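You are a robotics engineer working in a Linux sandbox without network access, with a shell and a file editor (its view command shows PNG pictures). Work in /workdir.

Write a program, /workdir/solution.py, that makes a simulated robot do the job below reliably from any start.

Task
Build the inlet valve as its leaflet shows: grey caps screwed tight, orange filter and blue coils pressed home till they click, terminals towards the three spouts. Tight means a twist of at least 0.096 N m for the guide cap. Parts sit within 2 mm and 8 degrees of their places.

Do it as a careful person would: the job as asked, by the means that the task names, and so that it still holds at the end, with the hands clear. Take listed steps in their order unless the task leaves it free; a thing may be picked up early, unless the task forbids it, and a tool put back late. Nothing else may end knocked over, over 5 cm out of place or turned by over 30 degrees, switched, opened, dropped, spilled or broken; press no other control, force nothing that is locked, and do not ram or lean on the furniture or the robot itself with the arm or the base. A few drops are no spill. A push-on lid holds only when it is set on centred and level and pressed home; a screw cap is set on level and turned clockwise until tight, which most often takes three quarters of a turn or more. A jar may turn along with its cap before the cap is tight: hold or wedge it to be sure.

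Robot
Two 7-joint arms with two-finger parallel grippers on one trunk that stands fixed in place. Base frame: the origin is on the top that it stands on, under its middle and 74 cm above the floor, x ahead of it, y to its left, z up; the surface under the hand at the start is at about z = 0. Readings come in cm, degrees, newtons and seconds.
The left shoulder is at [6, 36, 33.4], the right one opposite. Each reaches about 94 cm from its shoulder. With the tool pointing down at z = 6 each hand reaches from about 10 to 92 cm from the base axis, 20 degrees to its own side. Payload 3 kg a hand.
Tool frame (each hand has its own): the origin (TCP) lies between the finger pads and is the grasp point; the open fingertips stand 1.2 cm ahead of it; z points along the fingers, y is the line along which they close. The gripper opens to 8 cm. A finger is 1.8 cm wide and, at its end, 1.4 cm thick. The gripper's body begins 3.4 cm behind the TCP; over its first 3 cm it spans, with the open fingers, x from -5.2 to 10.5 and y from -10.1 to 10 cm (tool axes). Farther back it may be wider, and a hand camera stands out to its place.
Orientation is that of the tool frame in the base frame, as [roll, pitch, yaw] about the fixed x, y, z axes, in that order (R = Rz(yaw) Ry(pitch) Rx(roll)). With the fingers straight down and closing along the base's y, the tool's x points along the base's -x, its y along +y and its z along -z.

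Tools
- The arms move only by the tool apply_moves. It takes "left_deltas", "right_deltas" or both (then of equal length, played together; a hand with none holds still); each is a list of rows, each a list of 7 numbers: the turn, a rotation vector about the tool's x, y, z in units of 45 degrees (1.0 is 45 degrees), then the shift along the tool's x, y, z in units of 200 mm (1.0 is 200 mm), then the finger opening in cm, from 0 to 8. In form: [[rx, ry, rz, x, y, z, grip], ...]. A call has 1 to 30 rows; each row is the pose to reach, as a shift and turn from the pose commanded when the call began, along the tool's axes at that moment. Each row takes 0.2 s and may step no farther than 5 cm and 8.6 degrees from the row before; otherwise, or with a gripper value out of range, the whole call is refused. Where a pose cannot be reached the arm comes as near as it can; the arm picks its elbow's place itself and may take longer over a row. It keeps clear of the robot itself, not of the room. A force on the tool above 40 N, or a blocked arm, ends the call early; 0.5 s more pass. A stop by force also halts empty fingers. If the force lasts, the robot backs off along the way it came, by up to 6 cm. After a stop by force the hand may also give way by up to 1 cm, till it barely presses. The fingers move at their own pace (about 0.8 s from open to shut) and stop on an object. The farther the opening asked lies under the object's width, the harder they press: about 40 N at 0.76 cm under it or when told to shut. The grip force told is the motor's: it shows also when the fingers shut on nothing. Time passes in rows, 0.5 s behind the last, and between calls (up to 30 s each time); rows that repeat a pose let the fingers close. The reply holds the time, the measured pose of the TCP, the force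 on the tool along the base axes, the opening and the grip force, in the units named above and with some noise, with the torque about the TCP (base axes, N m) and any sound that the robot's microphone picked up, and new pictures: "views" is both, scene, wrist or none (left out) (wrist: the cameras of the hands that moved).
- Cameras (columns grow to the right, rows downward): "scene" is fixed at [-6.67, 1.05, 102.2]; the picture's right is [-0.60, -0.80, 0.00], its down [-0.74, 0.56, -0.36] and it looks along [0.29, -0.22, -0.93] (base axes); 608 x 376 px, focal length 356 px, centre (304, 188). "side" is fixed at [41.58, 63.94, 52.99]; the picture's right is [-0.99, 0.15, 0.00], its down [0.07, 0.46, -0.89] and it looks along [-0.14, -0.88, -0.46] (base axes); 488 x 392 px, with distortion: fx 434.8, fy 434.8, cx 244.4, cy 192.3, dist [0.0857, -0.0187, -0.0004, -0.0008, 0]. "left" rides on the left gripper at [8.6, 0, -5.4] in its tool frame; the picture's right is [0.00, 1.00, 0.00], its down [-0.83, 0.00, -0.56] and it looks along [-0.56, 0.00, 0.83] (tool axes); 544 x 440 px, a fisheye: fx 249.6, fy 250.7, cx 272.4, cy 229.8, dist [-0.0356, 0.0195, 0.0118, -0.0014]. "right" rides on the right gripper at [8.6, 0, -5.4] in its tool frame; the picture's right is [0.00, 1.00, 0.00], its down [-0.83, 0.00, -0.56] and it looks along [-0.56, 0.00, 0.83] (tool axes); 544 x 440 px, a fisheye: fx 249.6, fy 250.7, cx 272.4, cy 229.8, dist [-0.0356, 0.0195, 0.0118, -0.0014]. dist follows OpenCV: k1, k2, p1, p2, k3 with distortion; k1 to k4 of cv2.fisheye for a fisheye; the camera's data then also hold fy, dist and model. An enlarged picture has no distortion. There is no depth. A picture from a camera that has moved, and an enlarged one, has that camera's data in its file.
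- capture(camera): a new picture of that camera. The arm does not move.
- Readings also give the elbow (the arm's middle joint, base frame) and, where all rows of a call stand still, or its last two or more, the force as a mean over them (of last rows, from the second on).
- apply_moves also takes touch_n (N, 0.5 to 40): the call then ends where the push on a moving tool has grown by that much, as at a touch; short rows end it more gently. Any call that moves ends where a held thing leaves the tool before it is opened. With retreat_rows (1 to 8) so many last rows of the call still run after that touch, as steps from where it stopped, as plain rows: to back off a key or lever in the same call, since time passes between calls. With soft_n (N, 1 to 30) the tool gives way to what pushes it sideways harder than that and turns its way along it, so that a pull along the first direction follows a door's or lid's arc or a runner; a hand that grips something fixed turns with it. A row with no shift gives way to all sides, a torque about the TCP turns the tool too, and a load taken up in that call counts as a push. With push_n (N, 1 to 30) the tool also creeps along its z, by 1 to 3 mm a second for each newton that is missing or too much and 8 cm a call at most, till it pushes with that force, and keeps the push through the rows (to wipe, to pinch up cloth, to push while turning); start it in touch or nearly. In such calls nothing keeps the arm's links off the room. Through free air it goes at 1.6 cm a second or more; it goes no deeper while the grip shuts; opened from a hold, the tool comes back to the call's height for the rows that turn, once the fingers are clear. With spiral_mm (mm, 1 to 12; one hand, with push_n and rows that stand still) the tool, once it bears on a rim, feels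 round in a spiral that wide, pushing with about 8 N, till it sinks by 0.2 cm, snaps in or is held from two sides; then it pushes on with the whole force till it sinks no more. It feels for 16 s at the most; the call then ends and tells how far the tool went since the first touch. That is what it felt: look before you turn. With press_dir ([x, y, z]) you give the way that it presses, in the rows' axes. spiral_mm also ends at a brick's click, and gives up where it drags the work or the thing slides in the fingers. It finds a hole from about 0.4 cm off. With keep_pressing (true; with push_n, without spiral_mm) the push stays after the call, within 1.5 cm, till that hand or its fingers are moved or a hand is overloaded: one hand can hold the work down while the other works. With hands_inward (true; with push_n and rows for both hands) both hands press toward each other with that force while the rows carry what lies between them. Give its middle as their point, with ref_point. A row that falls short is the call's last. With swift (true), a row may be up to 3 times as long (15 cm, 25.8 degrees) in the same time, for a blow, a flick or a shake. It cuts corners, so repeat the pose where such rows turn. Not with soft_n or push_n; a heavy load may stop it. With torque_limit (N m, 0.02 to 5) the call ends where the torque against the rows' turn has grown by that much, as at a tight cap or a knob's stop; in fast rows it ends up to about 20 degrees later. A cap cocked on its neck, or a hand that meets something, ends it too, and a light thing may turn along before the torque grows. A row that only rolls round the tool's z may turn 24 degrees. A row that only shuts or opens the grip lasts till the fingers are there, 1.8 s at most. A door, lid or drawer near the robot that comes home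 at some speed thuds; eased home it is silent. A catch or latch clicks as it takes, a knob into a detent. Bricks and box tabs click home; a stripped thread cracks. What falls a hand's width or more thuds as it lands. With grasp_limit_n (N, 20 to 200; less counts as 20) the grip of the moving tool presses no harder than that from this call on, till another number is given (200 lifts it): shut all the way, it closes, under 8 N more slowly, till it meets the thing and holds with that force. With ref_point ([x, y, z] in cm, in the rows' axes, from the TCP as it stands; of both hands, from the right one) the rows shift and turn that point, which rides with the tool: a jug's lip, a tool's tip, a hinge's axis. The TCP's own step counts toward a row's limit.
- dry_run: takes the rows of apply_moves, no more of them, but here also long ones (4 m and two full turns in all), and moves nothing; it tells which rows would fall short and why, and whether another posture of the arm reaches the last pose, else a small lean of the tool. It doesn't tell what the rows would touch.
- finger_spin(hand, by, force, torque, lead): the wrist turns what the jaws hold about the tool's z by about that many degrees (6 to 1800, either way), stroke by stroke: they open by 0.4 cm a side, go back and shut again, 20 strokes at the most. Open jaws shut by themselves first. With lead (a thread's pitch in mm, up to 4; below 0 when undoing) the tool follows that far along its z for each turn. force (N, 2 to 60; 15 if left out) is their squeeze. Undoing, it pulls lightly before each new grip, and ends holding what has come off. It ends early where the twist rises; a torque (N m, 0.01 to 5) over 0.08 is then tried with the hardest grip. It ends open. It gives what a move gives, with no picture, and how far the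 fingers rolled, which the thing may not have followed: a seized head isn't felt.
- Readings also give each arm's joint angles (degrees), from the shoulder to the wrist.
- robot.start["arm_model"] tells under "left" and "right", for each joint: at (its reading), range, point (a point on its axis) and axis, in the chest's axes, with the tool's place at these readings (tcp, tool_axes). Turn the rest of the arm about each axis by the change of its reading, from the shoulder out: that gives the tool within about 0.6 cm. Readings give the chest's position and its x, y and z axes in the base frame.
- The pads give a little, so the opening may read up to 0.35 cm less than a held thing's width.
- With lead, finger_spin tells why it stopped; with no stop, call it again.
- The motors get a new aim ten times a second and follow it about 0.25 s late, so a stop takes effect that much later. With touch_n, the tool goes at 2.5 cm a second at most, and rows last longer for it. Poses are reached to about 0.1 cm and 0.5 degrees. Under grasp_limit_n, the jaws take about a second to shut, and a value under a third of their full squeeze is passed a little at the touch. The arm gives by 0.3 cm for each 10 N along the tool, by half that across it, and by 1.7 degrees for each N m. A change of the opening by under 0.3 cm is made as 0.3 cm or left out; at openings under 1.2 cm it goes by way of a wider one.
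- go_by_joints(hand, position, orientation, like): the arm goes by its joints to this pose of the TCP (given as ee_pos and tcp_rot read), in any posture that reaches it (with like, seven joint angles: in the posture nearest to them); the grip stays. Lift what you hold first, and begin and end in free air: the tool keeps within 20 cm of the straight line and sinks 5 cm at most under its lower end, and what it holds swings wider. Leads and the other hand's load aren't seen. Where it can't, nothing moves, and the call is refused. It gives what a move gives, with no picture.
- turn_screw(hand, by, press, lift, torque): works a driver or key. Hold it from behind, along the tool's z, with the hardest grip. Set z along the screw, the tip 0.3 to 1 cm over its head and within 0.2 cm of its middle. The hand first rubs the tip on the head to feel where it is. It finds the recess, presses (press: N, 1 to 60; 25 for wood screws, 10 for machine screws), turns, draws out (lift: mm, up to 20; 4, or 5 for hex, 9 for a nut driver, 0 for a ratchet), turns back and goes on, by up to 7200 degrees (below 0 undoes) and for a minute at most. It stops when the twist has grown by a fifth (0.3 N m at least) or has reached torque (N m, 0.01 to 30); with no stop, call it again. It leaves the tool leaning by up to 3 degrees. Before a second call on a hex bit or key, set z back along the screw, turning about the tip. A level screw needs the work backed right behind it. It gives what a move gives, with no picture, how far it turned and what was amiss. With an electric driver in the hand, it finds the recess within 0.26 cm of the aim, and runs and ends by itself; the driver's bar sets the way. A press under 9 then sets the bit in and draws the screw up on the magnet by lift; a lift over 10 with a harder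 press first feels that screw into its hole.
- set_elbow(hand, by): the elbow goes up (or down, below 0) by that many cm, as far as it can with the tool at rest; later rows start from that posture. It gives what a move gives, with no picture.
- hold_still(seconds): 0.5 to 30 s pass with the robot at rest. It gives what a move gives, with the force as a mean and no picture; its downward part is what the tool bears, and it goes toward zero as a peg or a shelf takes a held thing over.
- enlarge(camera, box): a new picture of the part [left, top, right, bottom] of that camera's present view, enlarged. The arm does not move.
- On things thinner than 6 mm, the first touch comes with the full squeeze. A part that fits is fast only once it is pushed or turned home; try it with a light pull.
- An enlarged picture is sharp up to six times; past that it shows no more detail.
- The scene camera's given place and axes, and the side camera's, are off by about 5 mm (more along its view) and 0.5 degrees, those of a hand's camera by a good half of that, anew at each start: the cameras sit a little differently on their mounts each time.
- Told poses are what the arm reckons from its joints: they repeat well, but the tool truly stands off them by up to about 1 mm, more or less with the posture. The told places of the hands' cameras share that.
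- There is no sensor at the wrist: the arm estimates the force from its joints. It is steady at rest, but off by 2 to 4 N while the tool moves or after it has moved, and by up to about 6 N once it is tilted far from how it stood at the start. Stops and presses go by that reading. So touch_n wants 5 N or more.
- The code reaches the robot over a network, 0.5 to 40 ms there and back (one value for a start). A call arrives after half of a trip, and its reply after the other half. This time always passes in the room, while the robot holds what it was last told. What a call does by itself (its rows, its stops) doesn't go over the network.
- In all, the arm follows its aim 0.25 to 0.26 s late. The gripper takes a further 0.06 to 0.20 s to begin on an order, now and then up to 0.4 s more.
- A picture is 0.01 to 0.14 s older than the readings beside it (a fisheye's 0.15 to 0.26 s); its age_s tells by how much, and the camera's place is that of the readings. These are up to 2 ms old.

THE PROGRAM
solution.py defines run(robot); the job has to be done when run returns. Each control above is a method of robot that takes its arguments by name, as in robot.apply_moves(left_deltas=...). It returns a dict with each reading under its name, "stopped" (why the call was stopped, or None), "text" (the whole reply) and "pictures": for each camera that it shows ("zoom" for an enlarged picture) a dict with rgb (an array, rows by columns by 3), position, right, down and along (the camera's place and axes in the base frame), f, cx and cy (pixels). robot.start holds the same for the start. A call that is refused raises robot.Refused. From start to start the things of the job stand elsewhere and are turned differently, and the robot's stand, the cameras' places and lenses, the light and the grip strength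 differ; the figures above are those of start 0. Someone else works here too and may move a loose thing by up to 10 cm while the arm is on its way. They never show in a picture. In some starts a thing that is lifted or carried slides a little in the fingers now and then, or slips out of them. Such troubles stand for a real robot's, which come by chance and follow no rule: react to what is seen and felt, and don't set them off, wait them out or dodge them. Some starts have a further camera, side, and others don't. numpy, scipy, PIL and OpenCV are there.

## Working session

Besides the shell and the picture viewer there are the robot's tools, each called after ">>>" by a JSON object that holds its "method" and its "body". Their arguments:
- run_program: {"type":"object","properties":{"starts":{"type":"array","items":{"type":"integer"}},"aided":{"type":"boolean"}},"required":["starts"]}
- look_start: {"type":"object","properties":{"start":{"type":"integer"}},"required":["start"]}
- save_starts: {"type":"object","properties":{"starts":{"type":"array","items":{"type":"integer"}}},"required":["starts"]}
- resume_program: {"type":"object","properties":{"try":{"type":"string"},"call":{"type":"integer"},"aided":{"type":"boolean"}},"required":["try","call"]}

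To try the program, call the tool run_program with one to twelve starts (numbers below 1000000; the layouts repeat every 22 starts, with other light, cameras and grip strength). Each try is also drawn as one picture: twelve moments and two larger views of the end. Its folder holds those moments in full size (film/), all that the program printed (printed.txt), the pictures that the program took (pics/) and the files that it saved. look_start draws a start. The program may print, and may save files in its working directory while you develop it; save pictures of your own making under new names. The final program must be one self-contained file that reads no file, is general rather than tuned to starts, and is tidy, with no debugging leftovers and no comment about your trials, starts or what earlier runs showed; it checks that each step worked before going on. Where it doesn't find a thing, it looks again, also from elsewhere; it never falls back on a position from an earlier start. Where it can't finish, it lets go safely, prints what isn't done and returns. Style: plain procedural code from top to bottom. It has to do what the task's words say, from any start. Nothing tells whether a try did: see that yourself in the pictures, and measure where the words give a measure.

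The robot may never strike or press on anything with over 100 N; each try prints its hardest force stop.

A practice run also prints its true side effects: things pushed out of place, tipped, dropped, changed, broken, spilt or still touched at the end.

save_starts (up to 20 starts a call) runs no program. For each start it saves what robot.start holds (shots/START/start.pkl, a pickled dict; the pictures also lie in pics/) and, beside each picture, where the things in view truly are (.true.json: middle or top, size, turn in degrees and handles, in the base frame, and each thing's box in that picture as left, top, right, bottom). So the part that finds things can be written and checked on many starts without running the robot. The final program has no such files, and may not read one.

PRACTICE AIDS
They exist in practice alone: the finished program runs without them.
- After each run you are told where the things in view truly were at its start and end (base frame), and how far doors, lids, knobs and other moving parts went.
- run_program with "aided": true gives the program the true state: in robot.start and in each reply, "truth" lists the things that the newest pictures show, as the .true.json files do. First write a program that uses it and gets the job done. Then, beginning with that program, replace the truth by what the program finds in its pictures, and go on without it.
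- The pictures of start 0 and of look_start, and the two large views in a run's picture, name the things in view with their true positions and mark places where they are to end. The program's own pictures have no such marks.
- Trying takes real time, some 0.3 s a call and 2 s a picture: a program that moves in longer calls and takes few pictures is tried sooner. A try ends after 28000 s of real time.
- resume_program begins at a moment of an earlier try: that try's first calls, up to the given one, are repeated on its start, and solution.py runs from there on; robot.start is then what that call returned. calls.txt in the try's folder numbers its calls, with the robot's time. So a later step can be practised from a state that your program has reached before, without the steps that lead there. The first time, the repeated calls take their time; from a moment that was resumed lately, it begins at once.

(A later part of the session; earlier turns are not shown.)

```bash
cd /workdir && sed -n 318,330p src/a_geometry.py; sed -n 1,10p src/b_motion.py; cat src/c_camera.py src/d_vision.py
```

```text
def joints_of(hand):
    return np.array(now[hand + "_joint angles"], float)


def other(hand):
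    return HANDS[1 - HANDS.index(hand)]




# ---------------------------------------------------------------- clearance

MAP_CORNER = np.array([-15.0, -100.0, 0.0])
MAP_CELLS = (106, 150, 45)  # of 1 cm each
TALLEST = 28  # what is taken to stand wherever the bench top has not been seen
HOVER = 14.0  # the height of the TCP between two steps
HOVERS = (HOVER, 12.0)  # the lower one is for where the wrist can't bend enough



# ---------------------------------------------------------------- cameras

def view_of(picture, hand):
    """A hand camera's picture with the pose at which the camera is told to be."""
    told = pose(picture["position"], np.column_stack([picture[axis] for axis in ("right", "down", "along")]))
    return dict(picture, hand=hand, told=told, tool=tool(hand), opening=now[hand + "_opening"])


def camera_of(view):
    return view["told"] @ mount[view["hand"]]


def pixels(view, points, camera=None):
    """Where points of the base frame show in a picture."""
    camera = camera_of(view) if camera is None else camera
    local = (points - camera[:3, 3]) @ camera[:3, :3]
    if view.get("model") == "fisheye":
        angle = np.minimum(np.arctan2(np.hypot(local[..., :1], local[..., 1:2]), local[..., 2:]), 1.5)
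        flat = unit(local[..., :2]) * angle * np.polyval([*view["dist"][::-1], 1], angle ** 2)
    else:
        flat = local[..., :2] / np.maximum(local[..., 2:], 0.1)
    return flat * (view["f"], view.get("fy", view["f"])) + (view["cx"], view["cy"])


def sample(image, places):
    """The image's values at a grid of pixel places, zero outside of it."""
    if not places.size:
        return np.zeros(places.shape[:2] + image.shape[2:])
    return cv2.remap(image, places.astype(np.float32), None, cv2.INTER_LINEAR)


def let_settle():
    """Waits till a picture shows the arm at rest."""
    if not now["settled"]:
        command("hold_still", seconds=0.5)


def wide_view(hand):
    let_settle()
    view = view_of(command("capture", camera=hand)["pictures"][hand], hand)
    if hand not in bench_tint:
        learn_bench_tint(view)
    return view


def close_view(hand, point, radius):
    """An enlarged picture of what lies within a radius of a point."""
    let_settle()
    lens = lenses[hand]
    camera = tool(hand) @ inv(lens["tool"]) @ lens["told"] @ mount[hand]
    half = lens["f"] * np.arctan(radius / norm(point - camera[:3, 3]))
    size = np.array(lens["rgb"].shape[1::-1]) - 1.0
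    centre = np.clip(pixels(lens, point, camera), half, size - half)
    return view_of(command("enlarge", camera=hand, box=[*map(float, centre - half), *map(float, centre + half)])
                   ["pictures"]["zoom"], hand)


# ---------------------------------------------------------------- colours and edges

def tints(view):
    """For each pixel its brightness, how green and how warm it is, all as logarithms."""
    red, green, blue = np.moveaxis(np.log(cv2.GaussianBlur(view["rgb"].astype(np.float32), (0, 0), 1.2) + 4), -1, 0)
    return green, green - (red + blue) / 2, (red - blue) / 2


def learn_bench_tint(view):
    """Takes the green of the bench from a wide view, with the grey gripper at its lower edge for comparison."""
    bright, green, warm = tints(view)
    rows, columns = bright.shape
    gripper = np.s_[rows - 25:rows - 5, columns // 2 - 50:columns // 2 + 50]
    chosen = (green > np.median(green[gripper]) + 0.05) & (np.abs(warm - np.median(warm[gripper])) < 0.2) & (bright > 3.4)
    bench_tint[view["hand"]] = np.median(green[chosen]), np.median(warm[chosen])


def above(values, limit, softness):
    return 0.5 + 0.5 * np.tanh((values - limit) / softness)


def colour_map(view, colour):
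    """How much each pixel looks like a colour; PLAIN is anything but the bench."""
    if "colours" not in view:
        bright, green, warm = tints(view)
        warm = warm - bench_tint[view["hand"]][1]
        green = green - bench_tint[view["hand"]][0] - 0.1 * warm
        blue, reddish = above(-warm, 0.17, 0.05), above(warm, 0.26, 0.04)
        pale = (1 - blue) * (1 - reddish)
        top = pale * above(-np.abs(green - 0.02), -0.07, 0.02) * above(bright, 3.0, 0.2)
        share = cv2.blur(top, (91, 91)) + 1e-3
        bright = bright - (cv2.blur(top * bright, (91, 91)) + 1e-3 * np.median(bright)) / share
        orange = reddish * above(-green, 0.14, 0.05)
        light = above(bright, 0.4, 0.15)
        maps = [1 - top, (pale - top) * (1 - light), (1 - top) * above(-bright, 0.35, 0.2),
                (pale - top) * above(bright, 0.15, 0.15), orange, blue, reddish - orange, top]
        view["colours"] = [(255 * layer).astype(np.uint8) for layer in maps]
    return view["colours"][colour] / np.float32(255)


def slopes(view, scale, blur):
    """The picture's gradients across and down, for brightness and tint."""
    small = cv2.resize(view["rgb"].astype(np.float32), None, fx=scale, fy=scale, interpolation=cv2.INTER_AREA)
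    logs = np.log(cv2.GaussianBlur(small, (0, 0), blur) + 12)
    mean = logs.mean(-1, keepdims=True)
    mixed = mean + 2.5 * (logs - mean)
    return cv2.Sobel(mixed, -1, 1, 0, scale=1 / 8), cv2.Sobel(mixed, -1, 0, 1, scale=1 / 8)


def edge_maps(view, scale):
    """How plainly an edge passes near each pixel, for eight directions."""
    across, down = slopes(view, scale, 0.6)
    xx, xy, yy = dot(across, across), dot(across, down), dot(down, down)
    total = xx + yy + 2 * np.median(xx + yy) + 0.04 ** 2
    maps = [np.maximum((xx - yy) * np.cos(a) + 2 * xy * np.sin(a), 0) / total for a in np.arange(8) * np.pi / 4]
    return np.stack([cv2.GaussianBlur(layer.astype(np.float32) ** 2, (0, 0), 0.7) for layer in maps])


# ---------------------------------------------------------------- what a thing looks like

def hidden(points, eye, solids):
    """Which points the solids hide from the eye."""
    ways, gone = unit(eye - points), np.full(len(points), 0.04)
    covered, open_rays = np.zeros(len(points), bool), np.arange(len(points))
    for least_step in np.linspace(0.04, 0.35, 36):
        if not len(open_rays):
            break
        gaps = distances(solids, points[open_rays] + gone[open_rays, None] * ways[open_rays]).min(-1)
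        covered[open_rays] = gaps < -0.012
        gone[open_rays] += np.maximum(gaps, least_step)
        open_rays = open_rays[(gaps >= -0.012) & (gone[open_rays] < 12)]
    return covered


def outline(kind, eye, spacing):
    """The points and directions of the edges that are seen of a thing from a place in its own frame."""
    solids = SHAPES[kind][SHAPES[kind][:, 8] != ROUGH]
    rows = [edges_of(solids, spacing)]
    for x, y, hx, hy, radius, _, foot, top, _ in solids:
        away = np.hypot(eye[0] - x, eye[1] - y)
        if 0 < radius < away:
            for a in np.arctan2(eye[1] - y, eye[0] - x) + np.array([-1, 1]) * np.arccos(radius / away):
                c, s = np.cos(a), np.sin(a)
                rows.append([(x + radius * c + hx * np.sign(c), y + radius * s + hy * np.sign(s), z, 0, 0, 1)
                             for z in spread(foot, top, spacing)])
    rows = np.vstack(rows)
    rows = rows[np.abs(dot(rows[:, 3:], unit(eye - rows[:, :3]))) < 0.93]
    rows = rows[~hidden(rows[:, :3], eye, SHAPES[kind])]
    return rows[:, :3], rows[:, 3:]


@lru_cache(maxsize=1000)
def template(kind, eye):
    """A thing as seen from a place: its outline, and points of its faces and around it with their colours."""
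    eye, size = np.array(eye), RADII[kind]
    toward = unit(MIDDLES[kind] - eye)
    side = unit(np.cross(toward, (0.3, 0.5, 0.81)))
    grid = np.linspace(-1.3 * size, 1.3 * size, 22)
    plane = (MIDDLES[kind] + grid[:, None, None] * side + grid[:, None] * np.cross(toward, side)).reshape(-1, 3)
    ways = unit(plane - eye)
    points, nearest = plane - 1.3 * size * ways, np.full(len(plane), np.inf)
    for _ in range(20):
        gaps = distances(SHAPES[kind], points)
        nearest = np.minimum(nearest, gaps.min(1))
        points = points + ways * np.clip(gaps.min(1), 0, size)[:, None]
    face, ring = nearest < 0.03, (nearest > 0.08 * size) & (nearest < 0.3 * size)
    colours = np.concatenate([SHAPES[kind][gaps.argmin(1)[face], 8] % ROUGH, np.full(ring.sum(), BENCH)])
    weights = np.concatenate([np.full(face.sum(), 0.35 / face.sum()), np.full(ring.sum(), 0.25 / ring.sum())])
    return *outline(kind, eye, 0.12 * np.sqrt(size) + 0.02 * size), np.vstack([points[face], plane[ring]]), colours, weights


def attitudes_of(*rests):
    """For each tilt about y, roll about the thing's axis, range of yaw and handicap: the attitudes."""
    return [(turn(Z, yaw) @ turn(Y, tilt) @ turn(Z, roll), handicap)
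            for tilt, roll, yaws, handicap in rests for yaw in range(0, yaws, 10)]


RESTS = {"filter": attitudes_of((0, 0, 180, 0), (79, 90, 360, 0.05), (79, 0, 360, 0.05), (109, 0, 360, 0.05),
                                (127, 90, 360, 0.05)),
         "diaphragm": attitudes_of((0, 0, 1, 0), (121, 0, 360, 0.05), (180, 0, 1, 0.05)),
         "plunger": attitudes_of((0, 0, 1, 0.05), (90, 0, 360, 0.05)),
         "cap": attitudes_of((0, 0, 1, 0), (110.5, 0, 360, 0), (95, 0, 360, 0.02)),
         "coil": attitudes_of((0, 0, 360, 0), (90, 90, 360, 0.05), (90, -90, 360, 0.05), (90, 180, 360, 0.05)),
         "rack": [(turn(Z, yaw), 0) for yaw in range(-90, 90, 5)],
         "valve": [(turn(Z, yaw), 0) for yaw in range(0, 360, 4)]}


def normals_of(view, points, ways):
    """Where edge points show in a picture, and the directions across the edge there."""
    places = pixels(view, points)
    along = unit(pixels(view, points + 0.01 * ways) - places)
    return places, np.column_stack([along[:, 1], -along[:, 0]])


def search(view, kind, place, radius, floor=0.0):
    """The score and pose of the best match for a thing that rests within a radius of a place, at a floor's height."""
    eye = camera_of(view)[:3, 3]
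    place = np.array([place[0], place[1], floor + HALVES[kind].min()])
    rate = (pixels(view, place + np.array([X, Y])) - pixels(view, place)).T
    zoom = np.sqrt(abs(np.linalg.det(rate)))
    scale = min(1.0, round(16 / np.sqrt(RADII[kind]) / zoom, 1) or 0.1)
    half = int(radius * zoom * scale) + 1
    colours = [cv2.resize(colour_map(view, colour), None, fx=scale, fy=scale, interpolation=cv2.INTER_AREA)
               for colour in range(ROUGH)]
    padded = np.pad(np.vstack([colours, edge_maps(view, scale)]), [(0, 0)] + [(2 * half + 1, 2 * half + 1)] * 2)
    windows = np.lib.stride_tricks.sliding_window_view(padded, (2 * half + 1, 2 * half + 1), axis=(1, 2))
    best = -1.0, None
    for attitude, handicap in RESTS[kind]:
        frame = resting(kind, attitude, place, floor)
        towards = unit(carry(inv(frame), eye) - MIDDLES[kind])
        seen_from = MIDDLES[kind] + unit(np.round(towards * min(7, 14 / RADII[kind]))) * 2 ** (round(2 * np.log2(norm(eye - place))) / 2)
        points, ways, faces, colours, weights = template(kind, tuple(seen_from))
        places, normals = normals_of(view, carry(frame, points), ways @ frame[:3, :3].T)
        layers = np.concatenate([8 + np.round(np.arctan2(normals[:, 1], normals[:, 0]) * 8 / np.pi) % 8,
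                                 np.where((colours == BENCH) & (floor > 0), PLAIN, colours)])
        places = (np.vstack([places, pixels(view, carry(frame, faces))]) + 0.5) * scale + half + 1
        u, v = np.clip(places, 0, np.array(windows.shape[2:0:-1]) - 1).astype(int).T
        weights = np.concatenate([np.full(len(points), 0.6 / len(points)), weights]).astype(np.float32)
        scores = np.tensordot(weights, windows[layers.astype(int), v, u], 1) - handicap
        if scores.max() > best[0]:
            shift = (np.array(np.unravel_index(scores.argmax(), scores.shape))[::-1] - half) / scale
            best = scores.max(), pose((*np.linalg.solve(rate, shift), 0)) @ frame
    return best


# ---------------------------------------------------------------- fitting a thing to its edges

def edge_offsets(view, places, normals, width):
    """How far along each normal the likeliest edge lies, and how much it is trusted."""
    offsets = np.linspace(-2.5, 2.5, 41) * width
    along = np.column_stack([-normals[:, 1], normals[:, 0]])
    probes = places[:, None] + offsets[:, None] * normals[:, None]
    found = sum(sample(view["slopes"], probes + step * along[:, None]) for step in (-2, 0, 2)) / 3
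    across, down = found[..., :3], found[..., 3:]
    strength = norm(across * normals[:, None, :1] + down * normals[:, None, 1:], axis=-1)
    aslant = norm(across * along[:, None, :1] + down * along[:, None, 1:], axis=-1)
    before, here, after = strength[:, :-2], strength[:, 1:-1], strength[:, 2:]
    plain = (here > before) & (here >= after) & (here > 2 * aslant[:, 1:-1]) & (here > view["grain"])
    appeal = plain * np.sqrt(here) * np.exp(-0.5 * (offsets[1:-1] / width) ** 2)
    chosen = np.arange(len(places)), appeal.argmax(1)
    peak = 0.5 * (before - after)[chosen] / np.minimum((before - 2 * here + after)[chosen], -1e-9)
    trust = plain[chosen] * np.minimum(1, here[chosen] / (5 * view["grain"]))
    return offsets[1:-1][chosen[1]] + np.clip(peak, -1, 1) * width / 8, trust


def seen_edges(view, thing):
    """The edges of a thing that a picture shows, with the gripper and the things around it in the way."""
    eye, kind = camera_of(view)[:3, 3], thing["kind"]
    points, ways = outline(kind, carry(inv(thing["pose"]), eye), 0.07 * np.sqrt(RADII[kind]))
    placed = carry(thing["pose"], points)
    places = pixels(view, placed)
    shown = ((places > 3) & (places < np.array(view["rgb"].shape[1::-1]) - 4)).all(1)
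    covers = [(hand_solids(view["opening"])[:7], view["tool"])] + [
        (SHAPES[near["kind"]], near["pose"]) for near in things
        if near is not thing and norm(middle(near) - middle(thing)) < RADII[kind] + RADII[near["kind"]] + 2]
    for solids, frame in covers:
        shown[shown] = ~hidden(carry(inv(frame), placed[shown]), carry(inv(frame), eye), solids)
    return points[shown], ways[shown]


def small_change(values):
    return pose(values[:3]) @ turn(values[3:], 1)


def fit(views, thing, leeways, widths=(0.2, 0.12, 0.07, 0.04, 0.03), axes=np.eye(3), camera_leeways=(0,) * 6):
    """Moves a thing's pose onto its edges in the pictures and tells what share of them is then met.

    The leeways are how far it is likely to be off in shift and turn along the given axes. With camera
    leeways the mount of the camera is fitted too.
    """
    hand, pivot = views[0]["hand"], pose(middle(thing), axes)
    local, first_mount = inv(pivot) @ thing["pose"], mount[hand]
    sizes = np.array([*leeways, *camera_leeways], float)
    steps = 0.01 * np.diag(sizes)[sizes > 0]
    values = np.zeros(len(sizes))
    views = [dict(view, slopes=np.dstack(slopes(view, 1, 1.2))) for view in views]
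    views = [dict(view, grain=2 * np.median(norm(view["slopes"], axis=-1)) + 0.004) for view in views]

    def placed(trial):
        return pivot @ small_change(trial[:6]) @ local, first_mount @ small_change(trial[6:])

    for number, width in enumerate(widths):
        if number % 3 == 0:
            edges = [seen_edges(view, thing) for view in views]
        for _ in range(3):
            trials = [placed(values + step) for step in steps]
            rates, misses, trusts = [], [], []
            for view, (points, ways) in zip(views, edges):
                zoom = view["f"] / norm(pivot[:3, 3] - view["told"][:3, 3])
                band = max(width * zoom, 1.2)
                places, normals = normals_of(view, carry(thing["pose"], points), ways @ thing["pose"][:3, :3].T)
                offsets, trust = edge_offsets(view, places, normals, band)
                rates.append(np.transpose([dot(pixels(view, carry(frame, points), view["told"] @ lens) - places, normals)
                                           for frame, lens in trials]) / (0.01 * band))
                misses.append(offsets / band)
                trusts.append(trust)
            rates, misses, trusts = map(np.concatenate, (rates, misses, trusts))
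            weighted = rates.T * 0.3 * trusts / (1 + (misses / 0.7) ** 2)
            values = values + 100 * steps.T @ np.linalg.solve(weighted @ rates + np.eye(len(steps)),
                                                              weighted @ misses - values[sizes > 0] / sizes[sizes > 0])
            thing["pose"], mount[hand] = placed(values)
    return np.sum((trusts > 0) & (np.abs(misses) < 1.3)) / (len(misses) + 5)


def best_fit(view, thing, shifts, leeways, **options):
    """The share and the pose of the best of the fits that begin with the thing shifted so; the first is favoured."""
    first, results = thing["pose"], []
    for shift in shifts:
        thing["pose"] = pose(shift) @ first
        results.append((fit([view], thing, leeways, **options), thing["pose"]))
    thing["pose"] = first
    return max(results, key=lambda result: result[0] - 0.1 * norm(result[1][:3, 3] - first[:3, 3]))
```

```bash
cd /workdir && cat src/e_survey.py src/f_plan.py
```

```text
# ---------------------------------------------------------------- taking stock of the bench

COUNTS = {"valve": 1, "rack": 1, "coil": 3, "filter": 1, "cap": 3, "diaphragm": 3, "plunger": 3}
CLUES = {"valve": LIGHT, "rack": WOOD, "coil": BLUE, "filter": ORANGE, "cap": GREY, "diaphragm": GREY, "plunger": PLAIN}
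RACK_HOLES = ((-4.2, 0, 0.3), (0, 0, 0.3), (4.2, 0, 0.3))
GOOD_MATCH = 0.6
ON_BENCH = (0.5, 0.5, 0.01, 0.1, 0.1, 8)
POSTS = ((34, 10), (29, -14), (34, -38), (29, -62))
OTHER_POSTS = ((24, -50), (40, -26), (24, -2), (38, 22))
OUTLOOKS = ((54, -48, 0), (54, -18, 0), (54, 12, 0), (34, 30, 90))  # x, y and yaw of a tool that looks back aslant


def all_of(kind):
    return [thing for thing in things if thing["kind"] == kind]


def forget(thing):
    things[:] = [known for known in things if known is not thing]


def map_grid(step, height=0.0):
    xs, ys = (np.arange(0, count, step) for count in MAP_CELLS[:2])
    return MAP_CORNER + np.stack(np.meshgrid(xs, ys, [height], indexing="ij"), -1)[:, :, 0]


def likely_places(view, kind):
    """The places where a picture shows a blob of the thing's colour and size with some bench around it."""
    grid, size = map_grid(0.4, HALVES[kind].min()), RADII[kind] / 0.4
    places = pixels(view, grid)
    clue, top = (sample(colour_map(view, colour), places) for colour in (CLUES[kind], BENCH))
    blob = cv2.GaussianBlur(clue, (0, 0), size / 4) - cv2.GaussianBlur(clue, (0, 0), size)
    peaks = (blob == ndimage.maximum_filter(blob, int(size) + 1)) & (blob > 0.2)
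    return grid[peaks & (cv2.GaussianBlur(top, (0, 0), 1.3 * size) > 0.15)]


def find(kind, views):
    """Adds the best matches in these pictures to the things known, as many as are missing."""
    if len(all_of(kind)) >= COUNTS[kind]:
        return
    matches = [(*search(view, kind, place, 0.5 * RADII[kind] + 0.3), view)
               for view in views for place in likely_places(view, kind)
               if not any(norm(middle(thing) - place) < HALVES[thing["kind"]].min() + 0.6 for thing in things
                          if thing["kind"] != "valve")]
    for score, frame, view in sorted(matches, key=lambda match: -match[0]):
        thing = dict(kind=kind, pose=frame, floor=0.0)
        if score > GOOD_MATCH and len(all_of(kind)) < COUNTS[kind] and not any(
                norm(middle(thing) - middle(known)) < 1.5 for known in things):
            fit([view], thing, ON_BENCH, widths=(0.3, 0.2, 0.1))
            things.append(thing)


def clear_map():
    """Begins the map anew: whatever has not been seen is taken to be in the way."""
    bench["heights"] = np.where(distances(SHAPES["stand"], map_grid(1)).min(-1) < 6, 0, TALLEST)
    bench["bare"] = np.zeros(MAP_CELLS[:2], bool)


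def draw_map(views):
    """Carves the room above the bench by the rays that reach it, and sets the walls where the bench ends."""
    grid, heights = map_grid(1), bench["heights"]
    for view in views:
        bare = cv2.morphologyEx((colour_map(view, BENCH) > 0.7).astype(np.uint8), cv2.MORPH_OPEN, np.ones((3, 3)))
        _, labels, stats, _ = cv2.connectedComponentsWithStats(bare, connectivity=4)
        bare = bare * (stats[:, cv2.CC_STAT_AREA] > 600)[labels]
        bench["bare"] |= sample(cv2.erode(bare, np.ones((3, 3))), pixels(view, grid)) > 0
        for thing in things:
            hull = cv2.convexHull(pixels(view, carry(thing["pose"], HULLS[thing["kind"]])).round().astype(np.int32))
            cv2.fillConvexPoly(bare, hull, 1)
            cv2.polylines(bare, [hull], True, 1, 9)
        passed = cv2.erode(cv2.dilate(bare, np.ones((5, 5))), np.ones((9, 9)))
        for height in range(TALLEST):
            heights[(sample(passed, pixels(view, grid + height * Z)) > 0) & (heights > height)] = height
    bench["distance"] = ndimage.distance_transform_edt(heights[..., None] <= np.arange(MAP_CELLS[2])) - 0.5
    arms = np.vstack([balls_at(hand, posture)[0] for hand in HANDS for posture in (joints_of(hand), PARKED)])
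    bench["side wall"] = grid[0, bench["bare"].sum(0) > 10, 1].min(initial=arms[:, 1].min() - 5)
    bench["far wall"] = grid[bench["bare"].sum(1) > 10, 0, 0].max(initial=arms[:, 0].max() + 8)


def look_from(frames):
    """Takes a hand to one of these poses, the earlier the better, and maps what it sees; None if it can't."""
    post = cheapest([dict(cost=number // 2, hand=hand, way=[frame])
                     for hand in usable or HANDS for number, frame in enumerate(frames)],
                    lambda act: add_way(act, [(0, act["way"])]))
    if post is None:
        return None
    try:
        travel(post["hand"], post["posture"])
    except Trouble as trouble:
        print(trouble)
        return None
    bench["views"].append(wide_view(post["hand"]))
    draw_map(bench["views"][-1:])
    return post["hand"]


def scan(posts):
    """Looks straight down at the bench from over these places, and returns the enlarged pictures."""
    attitudes = [pointing_down(yaw, -CAMERA_SLANT) for yaw in (0, 180, 90, 270)]
    views = []
    for x, y in posts:
        if y > bench["side wall"] - 6:
            y = max(y, bench["side wall"] + 17)
            hand = look_from([pose((x, y, 42) - carry(attitude, CAMERA)) @ attitude for attitude in attitudes])
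            if hand:
                views += [close_view(hand, np.array([x + ahead, y, 0.0]), 16) for ahead in (-12, 12)]
    return views


def calibrate(hand):
    """Finds how a camera sits on its hand by turning the wrist over the valve, or else over the rack."""
    options = [dict(cost=(HOVER - height) / 4 + 6 * (thing["kind"] == "rack"), hand=hand, thing=thing,
                    way=[pose(thing["pose"][:3, 3] + height * Z) @ pointing_down(yaw) @ pose(-back * X) for back in (0, 7, 0)])
               for thing in all_of("valve") + all_of("rack") for height in HOVERS for yaw in range(0, 360, 30)]
    post = cheapest(options, lambda act: add_way(act, [(0, act["way"])]))
    if post is None:
        return False
    thing, views = post["thing"], []
    rolls = sorted((-165, -45, 75), key=lambda roll: -abs(roll - post["posture"][6]))
    for roll in rolls:
        travel(hand, np.append(post["posture"][:6], roll))
        if hand not in bench_tint:
            wide_view(hand)
        views.append(close_view(hand, middle(thing), 8.5))
    travel(hand, post["posture"])
    move(hand, post["way"][1])
    views.append(close_view(hand, middle(thing), 8.5))
    return fit(views, thing, (0.7, 0.7, 0.02, 0.1, 0.1, 2), widths=(0.7, 0.5, 0.3, 0.2, 0.12, 0.07, 0.04, 0.03),
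               camera_leeways=(0.3,) * 6) > 0.4


def take_stock():
    """Finds the valve, the rack and the parts, maps what else is there, and calibrates the cameras."""
    bench["views"], views = [], []
    clear_map()
    draw_map([])
    for posts in (POSTS, OTHER_POSTS):
        if not (all_of("valve") and all_of("rack")):
            views += scan(posts)
            find("valve", bench["views"])
            find("rack", bench["views"])
    if not (all_of("valve") and all_of("rack")):
        raise Trouble("the valve or the plungers' rack is not to be seen")
    draw_map(bench["views"])
    for x, y, yaw in OUTLOOKS:
        look_from([pose((x - back, max(y, bench["side wall"] + 15), 40)) @ pointing_down(yaw) for back in (0, 2, 4, 6, 8)])
    usable.extend([hand for hand in sorted(HANDS, key=change_cost) if calibrate(hand)])
    rack = all_of("rack")[0]
    fit([min(views, key=lambda view: norm(pixels(view, middle(rack)) - view["rgb"].shape[0] / 2))], rack, ON_BENCH,
        widths=(0.5, 0.3, 0.2, 0.1))
    things.extend(dict(kind="plunger", pose=rack["pose"] @ pose(hole), floor=hole[2]) for hole in RACK_HOLES)
    for kind in COUNTS:
        find(kind, views)
    clear_map()
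    draw_map(bench["views"])


def look_for(kind):
    """Looks for the parts of a kind that are missing: around where one was last, then all over the bench."""
    for posts in ([bench.pop("last seen", middle(all_of("valve")[0]))[:2]], POSTS, OTHER_POSTS):
        if len(all_of(kind)) < COUNTS[kind]:
            views = scan(posts)
            for missing in COUNTS:
                find(missing, views)
            draw_map(bench["views"])
    if len(all_of(kind)) < COUNTS[kind]:
        raise Trouble(f"a {kind} is nowhere to be seen")


# ---------------------------------------------------------------- where the parts belong

# For each kind, in the leaflet's order: the height of its foot when it is home, how far above that it begins
# to enter and how far above it it comes to rest, the push in N that snaps it in, and how it may be turned.
ANY_YAW = range(0, 360, 15)
FITS = {"filter": dict(foot=3.1, entry=1.4, rest=0.7, push=20, yaws=(90, 270)),
        "diaphragm": dict(foot=3.15, entry=0.45, rest=0, push=0, yaws=ANY_YAW),
        "plunger": dict(foot=3.6, entry=0.85, rest=0, push=0, yaws=ANY_YAW),
        "cap": dict(foot=2.9, entry=2.7, rest=0.3, push=0, yaws=ANY_YAW),
        "coil": dict(foot=4.7, entry=2.85, rest=0.5, push=30, yaws=(180,))}
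PLACES = [("filter", INLET, 0.0)] + [(kind, 0.0, y) for kind in list(FITS)[1:] for y in sorted(SEATS, key=abs)]


def home_of(place, yaw=None):
    kind, x, y = place
    yaw = FITS[kind]["yaws"][0] if yaw is None else yaw
    return all_of("valve")[0]["pose"] @ pose((x, y, FITS[kind]["foot"])) @ turn(Z, yaw)


def part_at(place):
    return next((thing for thing in things if thing.get("place") == place), None)


def loose(kind):
    return [thing for thing in all_of(kind) if "place" not in thing]


def next_place():
    return next((place for place in PLACES if not part_at(place)), None)


def when_due(kind, planner, *arguments):
    """Makes a plan with the valve as it will stand when the turn of a kind of part has come."""
    count, due = len(things), list(FITS)[:list(FITS).index(kind) + 1]
    if kind != next_place()[0]:
        things.extend([dict(kind=place[0], pose=home_of(place)) for place in PLACES if place[0] in due and not part_at(place)])
    plan = planner(*arguments)
    del things[count:]
    return plan


# ---------------------------------------------------------------- choosing how to take a part and where to put it

# A hold: its place on the part, the line along which the fingers close (None for any), the width between
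# them, how far it lies ahead of the TCP, how far askew the fingers may come, and a handicap. With a
# handicap under 1 the part can be fitted. The cap's last hold pinches the edge of its skirt as it lies.
HOLDS = {"filter": [((0, 0, 2.45), Y, 0.4, 0.5, 0, 0), ((0, 0, 2.45), X, 1.5, 0.5, 0, 0.9), ((0, 0, 1.4), None, 2.4, 0.5, 0, 1)],
         "diaphragm": [((0, 0, 1.0), None, 1.2, 0.9, 0, 0), ((0, 0, 0.15), None, 2.4, 0.6, 0, 2)],
         "plunger": [((0, 0, 2.1), None, 0.7, 0.5, 45, 0)],
         "cap": [((0, 0, 3.25), None, 1.15, 0.5, 45, 0), ((0, 0, 0.6), None, 3.58, 0.6, 0, 2), ((-1.5, 0, 0.6), Z, 1.2, 0.9, 30, 2)],
         "coil": [((0, 0, 1.9), Y, 3.24, 0.6, 15, 0), ((0.25, 0, 2.2), X, 3.3, 0.97, 15, 3)]}
STEADY_TILT = {"filter": 22, "diaphragm": 45, "plunger": 8, "cap": 47, "coil": 25}  # from which it rights itself
LYING_TILT = {"filter": 79, "diaphragm": 121, "plunger": 90, "cap": 110.5, "coil": 90}
LYING_COST = 10  # of a part that has to be taken once more to stand it up
PICK_LEANS = (0, 10, -10, 20, -20, 25, -30, -40, -50)
PUT_LEANS = range(-65, 30, 5)
STROKE = 90  # by how much the wrist turns a cap at a time
RELEASE = 0.6  # by how much the fingers open to let go
fitting_costs = {}  # for each place and hold, what it costs the building hand to get there


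def lowest_point(frame, opening):
    return (hand_model(round(opening, 1))[1] @ frame[2, :3]).min() + frame[2, 3]


def turn_onto(first, second):
    """The least turn that takes one direction to another."""
    return turn(unit(np.cross(first, second)), angle_between(first, second))


def grasps(part):
    """The poses in which the fingers would close on one of a part's holds, clear of the bench.

    Fingers that come askew turn the part into line as they close.
    """
    kind, axis = part["kind"], part["pose"][:3, 2]
    for number, (spot, across, width, depth, most_skew, handicap) in enumerate(HOLDS[kind]):
        centre = pose(carry(part["pose"], spot))
        lines = [np.cross(axis, Z) if across is None else part["pose"][:3, :3] @ across]
        lines, skews = [lines[0], -lines[0]], range(-most_skew, most_skew + 1, 15)
        if across is None and abs(axis[2]) > 0.9:
            lines, skews = [turn(Z, yaw)[:3, 0] for yaw in ANY_YAW], (0,)
        for line, skew, lean in product(lines, skews, PICK_LEANS):
            goal = centre @ pointing_down(np.degrees(np.arctan2(line[1], line[0])) + 90 + skew, lean) @ pose(-depth * Z)
            back = max(0, 0.2 - lowest_point(goal, width)) / -goal[2, 2]
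            if depth + back < 1.15 and abs(unit(line)[2]) < 0.4:
                goal = goal @ pose(-back * Z)
                gripped = centre @ turn_onto(line, goal[:3, 1]) @ inv(centre) @ part["pose"]
                yield dict(part=part, kind=kind, hold=number, width=width, goal=goal, inside=inv(goal) @ gripped,
                           span=width + angle_between(line, goal[:3, 1]) / 22, skew=skew,
                           cost=handicap + abs(lean) / 20 + abs(skew) / 8,
                           fits=handicap < 1 and lean == skew == 0 and tilt_of(part) < 15)


def add_room(act):
    """Chooses how wide to open for a grasp, and tells the cost of a tight way in."""
    kind, goal, others = act["kind"], act["goal"], [thing for thing in things if thing is not act["part"]]
    gripped = dict(kind=kind, pose=goal @ act["inside"])
    if gap_between(*hand_model(round(act["width"] + 0.3, 1)), goal, gripped) < 0.05 or (act["skew"] and any(
            gap_between(SHAPES[kind], HULLS[kind], gripped["pose"], thing) < 0 for thing in others)):
        return np.inf
    least = np.inf
    for slack in (0.8, 0.5, 0.3):
        opening = act["span"] + 2 * slack
        gap = min(hand_gap(goal, opening, others), gap_between(*hand_model(round(opening, 1)), goal, act["part"]) + 0.05)
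        cost = 8 * max(0, 0.6 - min(gap, slack)) if gap > 0.1 else np.inf
        if cost < least:
            least, act["opening"] = cost, opening
        if gap > slack - 0.3 or gap < -0.6:
            break
    return least


def plan_fitting(hand, grip, place, obstacles):
    """The act that takes a part, held so, to its place."""
    def add_gap(act):
        gap = hand_gap(act["goal"], grip["width"] + RELEASE, obstacles)
        return 2 * max(0, 0.5 - gap) if gap > 0.05 else np.inf

    homes = [home_of(place, yaw) for yaw in FITS[place[0]]["yaws"]]
    return cheapest([dict(cost=0, hand=hand, home=home, goal=home @ inv(grip["inside"]), target=home[:3, 3],
                          after=[home @ turn(Z, -STROKE) @ inv(grip["inside"])] * (place[0] == "cap"))
                     for home in homes], add_gap, add_sighting)


def plan_direct(parts, place):
    """The best grasp of one of these parts with which the building hand can fit it at once."""
    def add_fitting(act):
        key = place, act["hold"], len(FITS[act["kind"]]["yaws"]) == 1 and act["inside"][0, 0] > 0
        if key not in fitting_costs:
            fitting = plan_fitting(act["hand"], act, place, all_of("valve"))
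            fitting_costs[key] = fitting["cost"] / 2 if fitting else np.inf
        return fitting_costs[key]

    return cheapest([dict(grasp, hand=usable[0]) for part in parts for grasp in grasps(part) if grasp["fits"]],
                    add_fitting, add_room, add_descent)


def put_downs(grip):
    """The best ways to stand a part up that is held so, or else to lay it down: cost and tool pose."""
    kind, choices = grip["kind"], []
    for lean in PUT_LEANS:
        frame = resting(kind, pose(axes=(pointing_down(0, lean) @ grip["inside"])[:3, :3]), (0, 0))
        tilt, goal = angle_between(frame[:3, 2], Z), frame @ inv(grip["inside"])
        if lowest_point(goal, grip["width"]) > 0.15:
            lying = LYING_COST + abs(tilt - LYING_TILT[kind]) / 10
            choices.append((abs(lean) / 40 + (tilt / 10 if tilt <= STEADY_TILT[kind] else lying), goal))
    return sorted(choices, key=lambda choice: choice[0])[:4]


def plan_fetch(parts, standing=False):
    """The best grasp, by either hand, with which to set one of these parts out anew, standing if that is asked."""
    def add_put_down(act):
        cost = min((cost for cost, _ in put_downs(act)), default=np.inf)
        return np.inf if standing and cost >= LYING_COST else cost

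    return cheapest([dict(grasp, hand=hand, fits=False, cost=grasp["cost"] + (hand != usable[0]))
                     for part in parts for grasp in grasps(part) for hand in usable],
                    add_put_down, add_room, add_descent)


def free_spots():
    """Places on the bare bench, each with its cost, the roomiest near the valve first."""
    grid = map_grid(2)
    room = np.minimum(ndimage.distance_transform_edt(bench["bare"])[::2, ::2] + 4, free_space(grid + 4 * Z))
    for solids, frame in [(SHAPES["stand"], np.eye(4))] + [(SHAPES[thing["kind"]], thing["pose"]) for thing in things]:
        room = np.minimum(room, distances(solids, carry(inv(frame), grid + 0.5 * Z)).min(-1))
    cost = np.maximum(0, 10 - room) ** 2 / 10 + norm(grid - middle(all_of("valve")[0]), axis=-1) / 15
    cost[(room < 3.5) | ~ndimage.binary_erosion(bench["bare"], iterations=2)[::2, ::2]] = np.inf
    while np.isfinite(cost.min()):
        best = np.unravel_index(cost.argmin(), cost.shape)
        yield cost[best], tuple(grid[best])
        cost[norm(grid - grid[best], axis=-1) < 3] = np.inf


@lru_cache(maxsize=None)
def ease_at(hand, spot):
    """What it costs a hand to come straight down to a spot of the bench."""
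    act = cheapest([dict(cost=0, hand=hand, goal=pose(spot + 2 * Z) @ pointing_down(yaw)) for yaw in range(0, 360, 90)],
                   add_descent)
    return act["cost"] if act else np.inf


def settled(kind, frame):
    """The part as it will rest when it is let go in this pose and tips about its lowest point."""
    axis, hull = frame[:3, 2], carry(frame, HULLS[kind])
    pivot = pose(hull[hull[:, 2] < hull[:, 2].min() + 0.05].mean(0))
    attitude = turn_onto(axis, Z) @ pose(axes=frame[:3, :3])
    if angle_between(axis, Z) > STEADY_TILT[kind]:
        attitude = turn(Z, np.degrees(np.arctan2(axis[1], axis[0]))) @ turn(Y, LYING_TILT[kind])
    tipped = pivot @ turn_onto(axis, attitude[:3, 2]) @ inv(pivot) @ frame
    return dict(kind=kind, pose=resting(kind, attitude, carry(tipped, MIDDLES[kind])), floor=0.0)


def plan_put_down():
    """The act that sets the held part down where it can be taken well for its next step."""
    hand, kind, known = held["hand"], held["kind"], {}
    place = next(place for place in PLACES if place[0] == kind and not part_at(place))

    def add_ease(act):
        return min(ease_at(usable[0], act["spot"]), 20) / 2 + min(ease_at(hand, act["spot"]), 12) / 2

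    def add_gap(act):
        gap = hand_gap(act["goal"], min(8, held["width"] + 2), things)
        return 2 * max(0, 1.5 - gap) if gap > 0.1 else np.inf

    def add_prospect(act):
        part = settled(kind, act["goal"] @ held["inside"])
        upright = tilt_of(part) < 1
        key = act["spot"], upright, not (upright and FITS[kind]["yaws"] is ANY_YAW) and act["yaw"]
        if key not in known:
            known[key] = when_due(kind, plan_direct, [part], place) if upright else when_due(kind, plan_fetch, [part], True)
        return known[key]["cost"] / 3 if known[key] else np.inf

    leans = put_downs(held)
    acts = [dict(cost=cost + more, hand=hand, goal=pose(spot) @ turn(Z, yaw) @ goal, spot=spot, yaw=yaw)
            for cost, spot in islice(free_spots(), 80) for more, goal in leans for yaw in range(0, 360, 30)]
    return cheapest(acts, add_ease, add_gap, add_descent, add_prospect) or cheapest(acts, add_gap, add_descent)


def choose_builder():
    """Puts first the hand that gets at all of the valve most easily."""
    def hardest(hand):
        acts = [cheapest([dict(cost=0, hand=hand, target=home_of(place)[:3, 3],
                               goal=pose(home_of(place)[:3, 3] + 2.5 * Z) @ pointing_down(yaw))
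                          for yaw in range(0, 360, 90)], add_sighting) for place in PLACES[:4]]
        return max(act["cost"] if act else np.inf for act in acts)

    costs = {hand: hardest(hand) for hand in usable}
    if not np.isfinite(list(costs.values())).any():
        raise Trouble("neither hand can work at the valve")
    usable.sort(key=costs.get)
```

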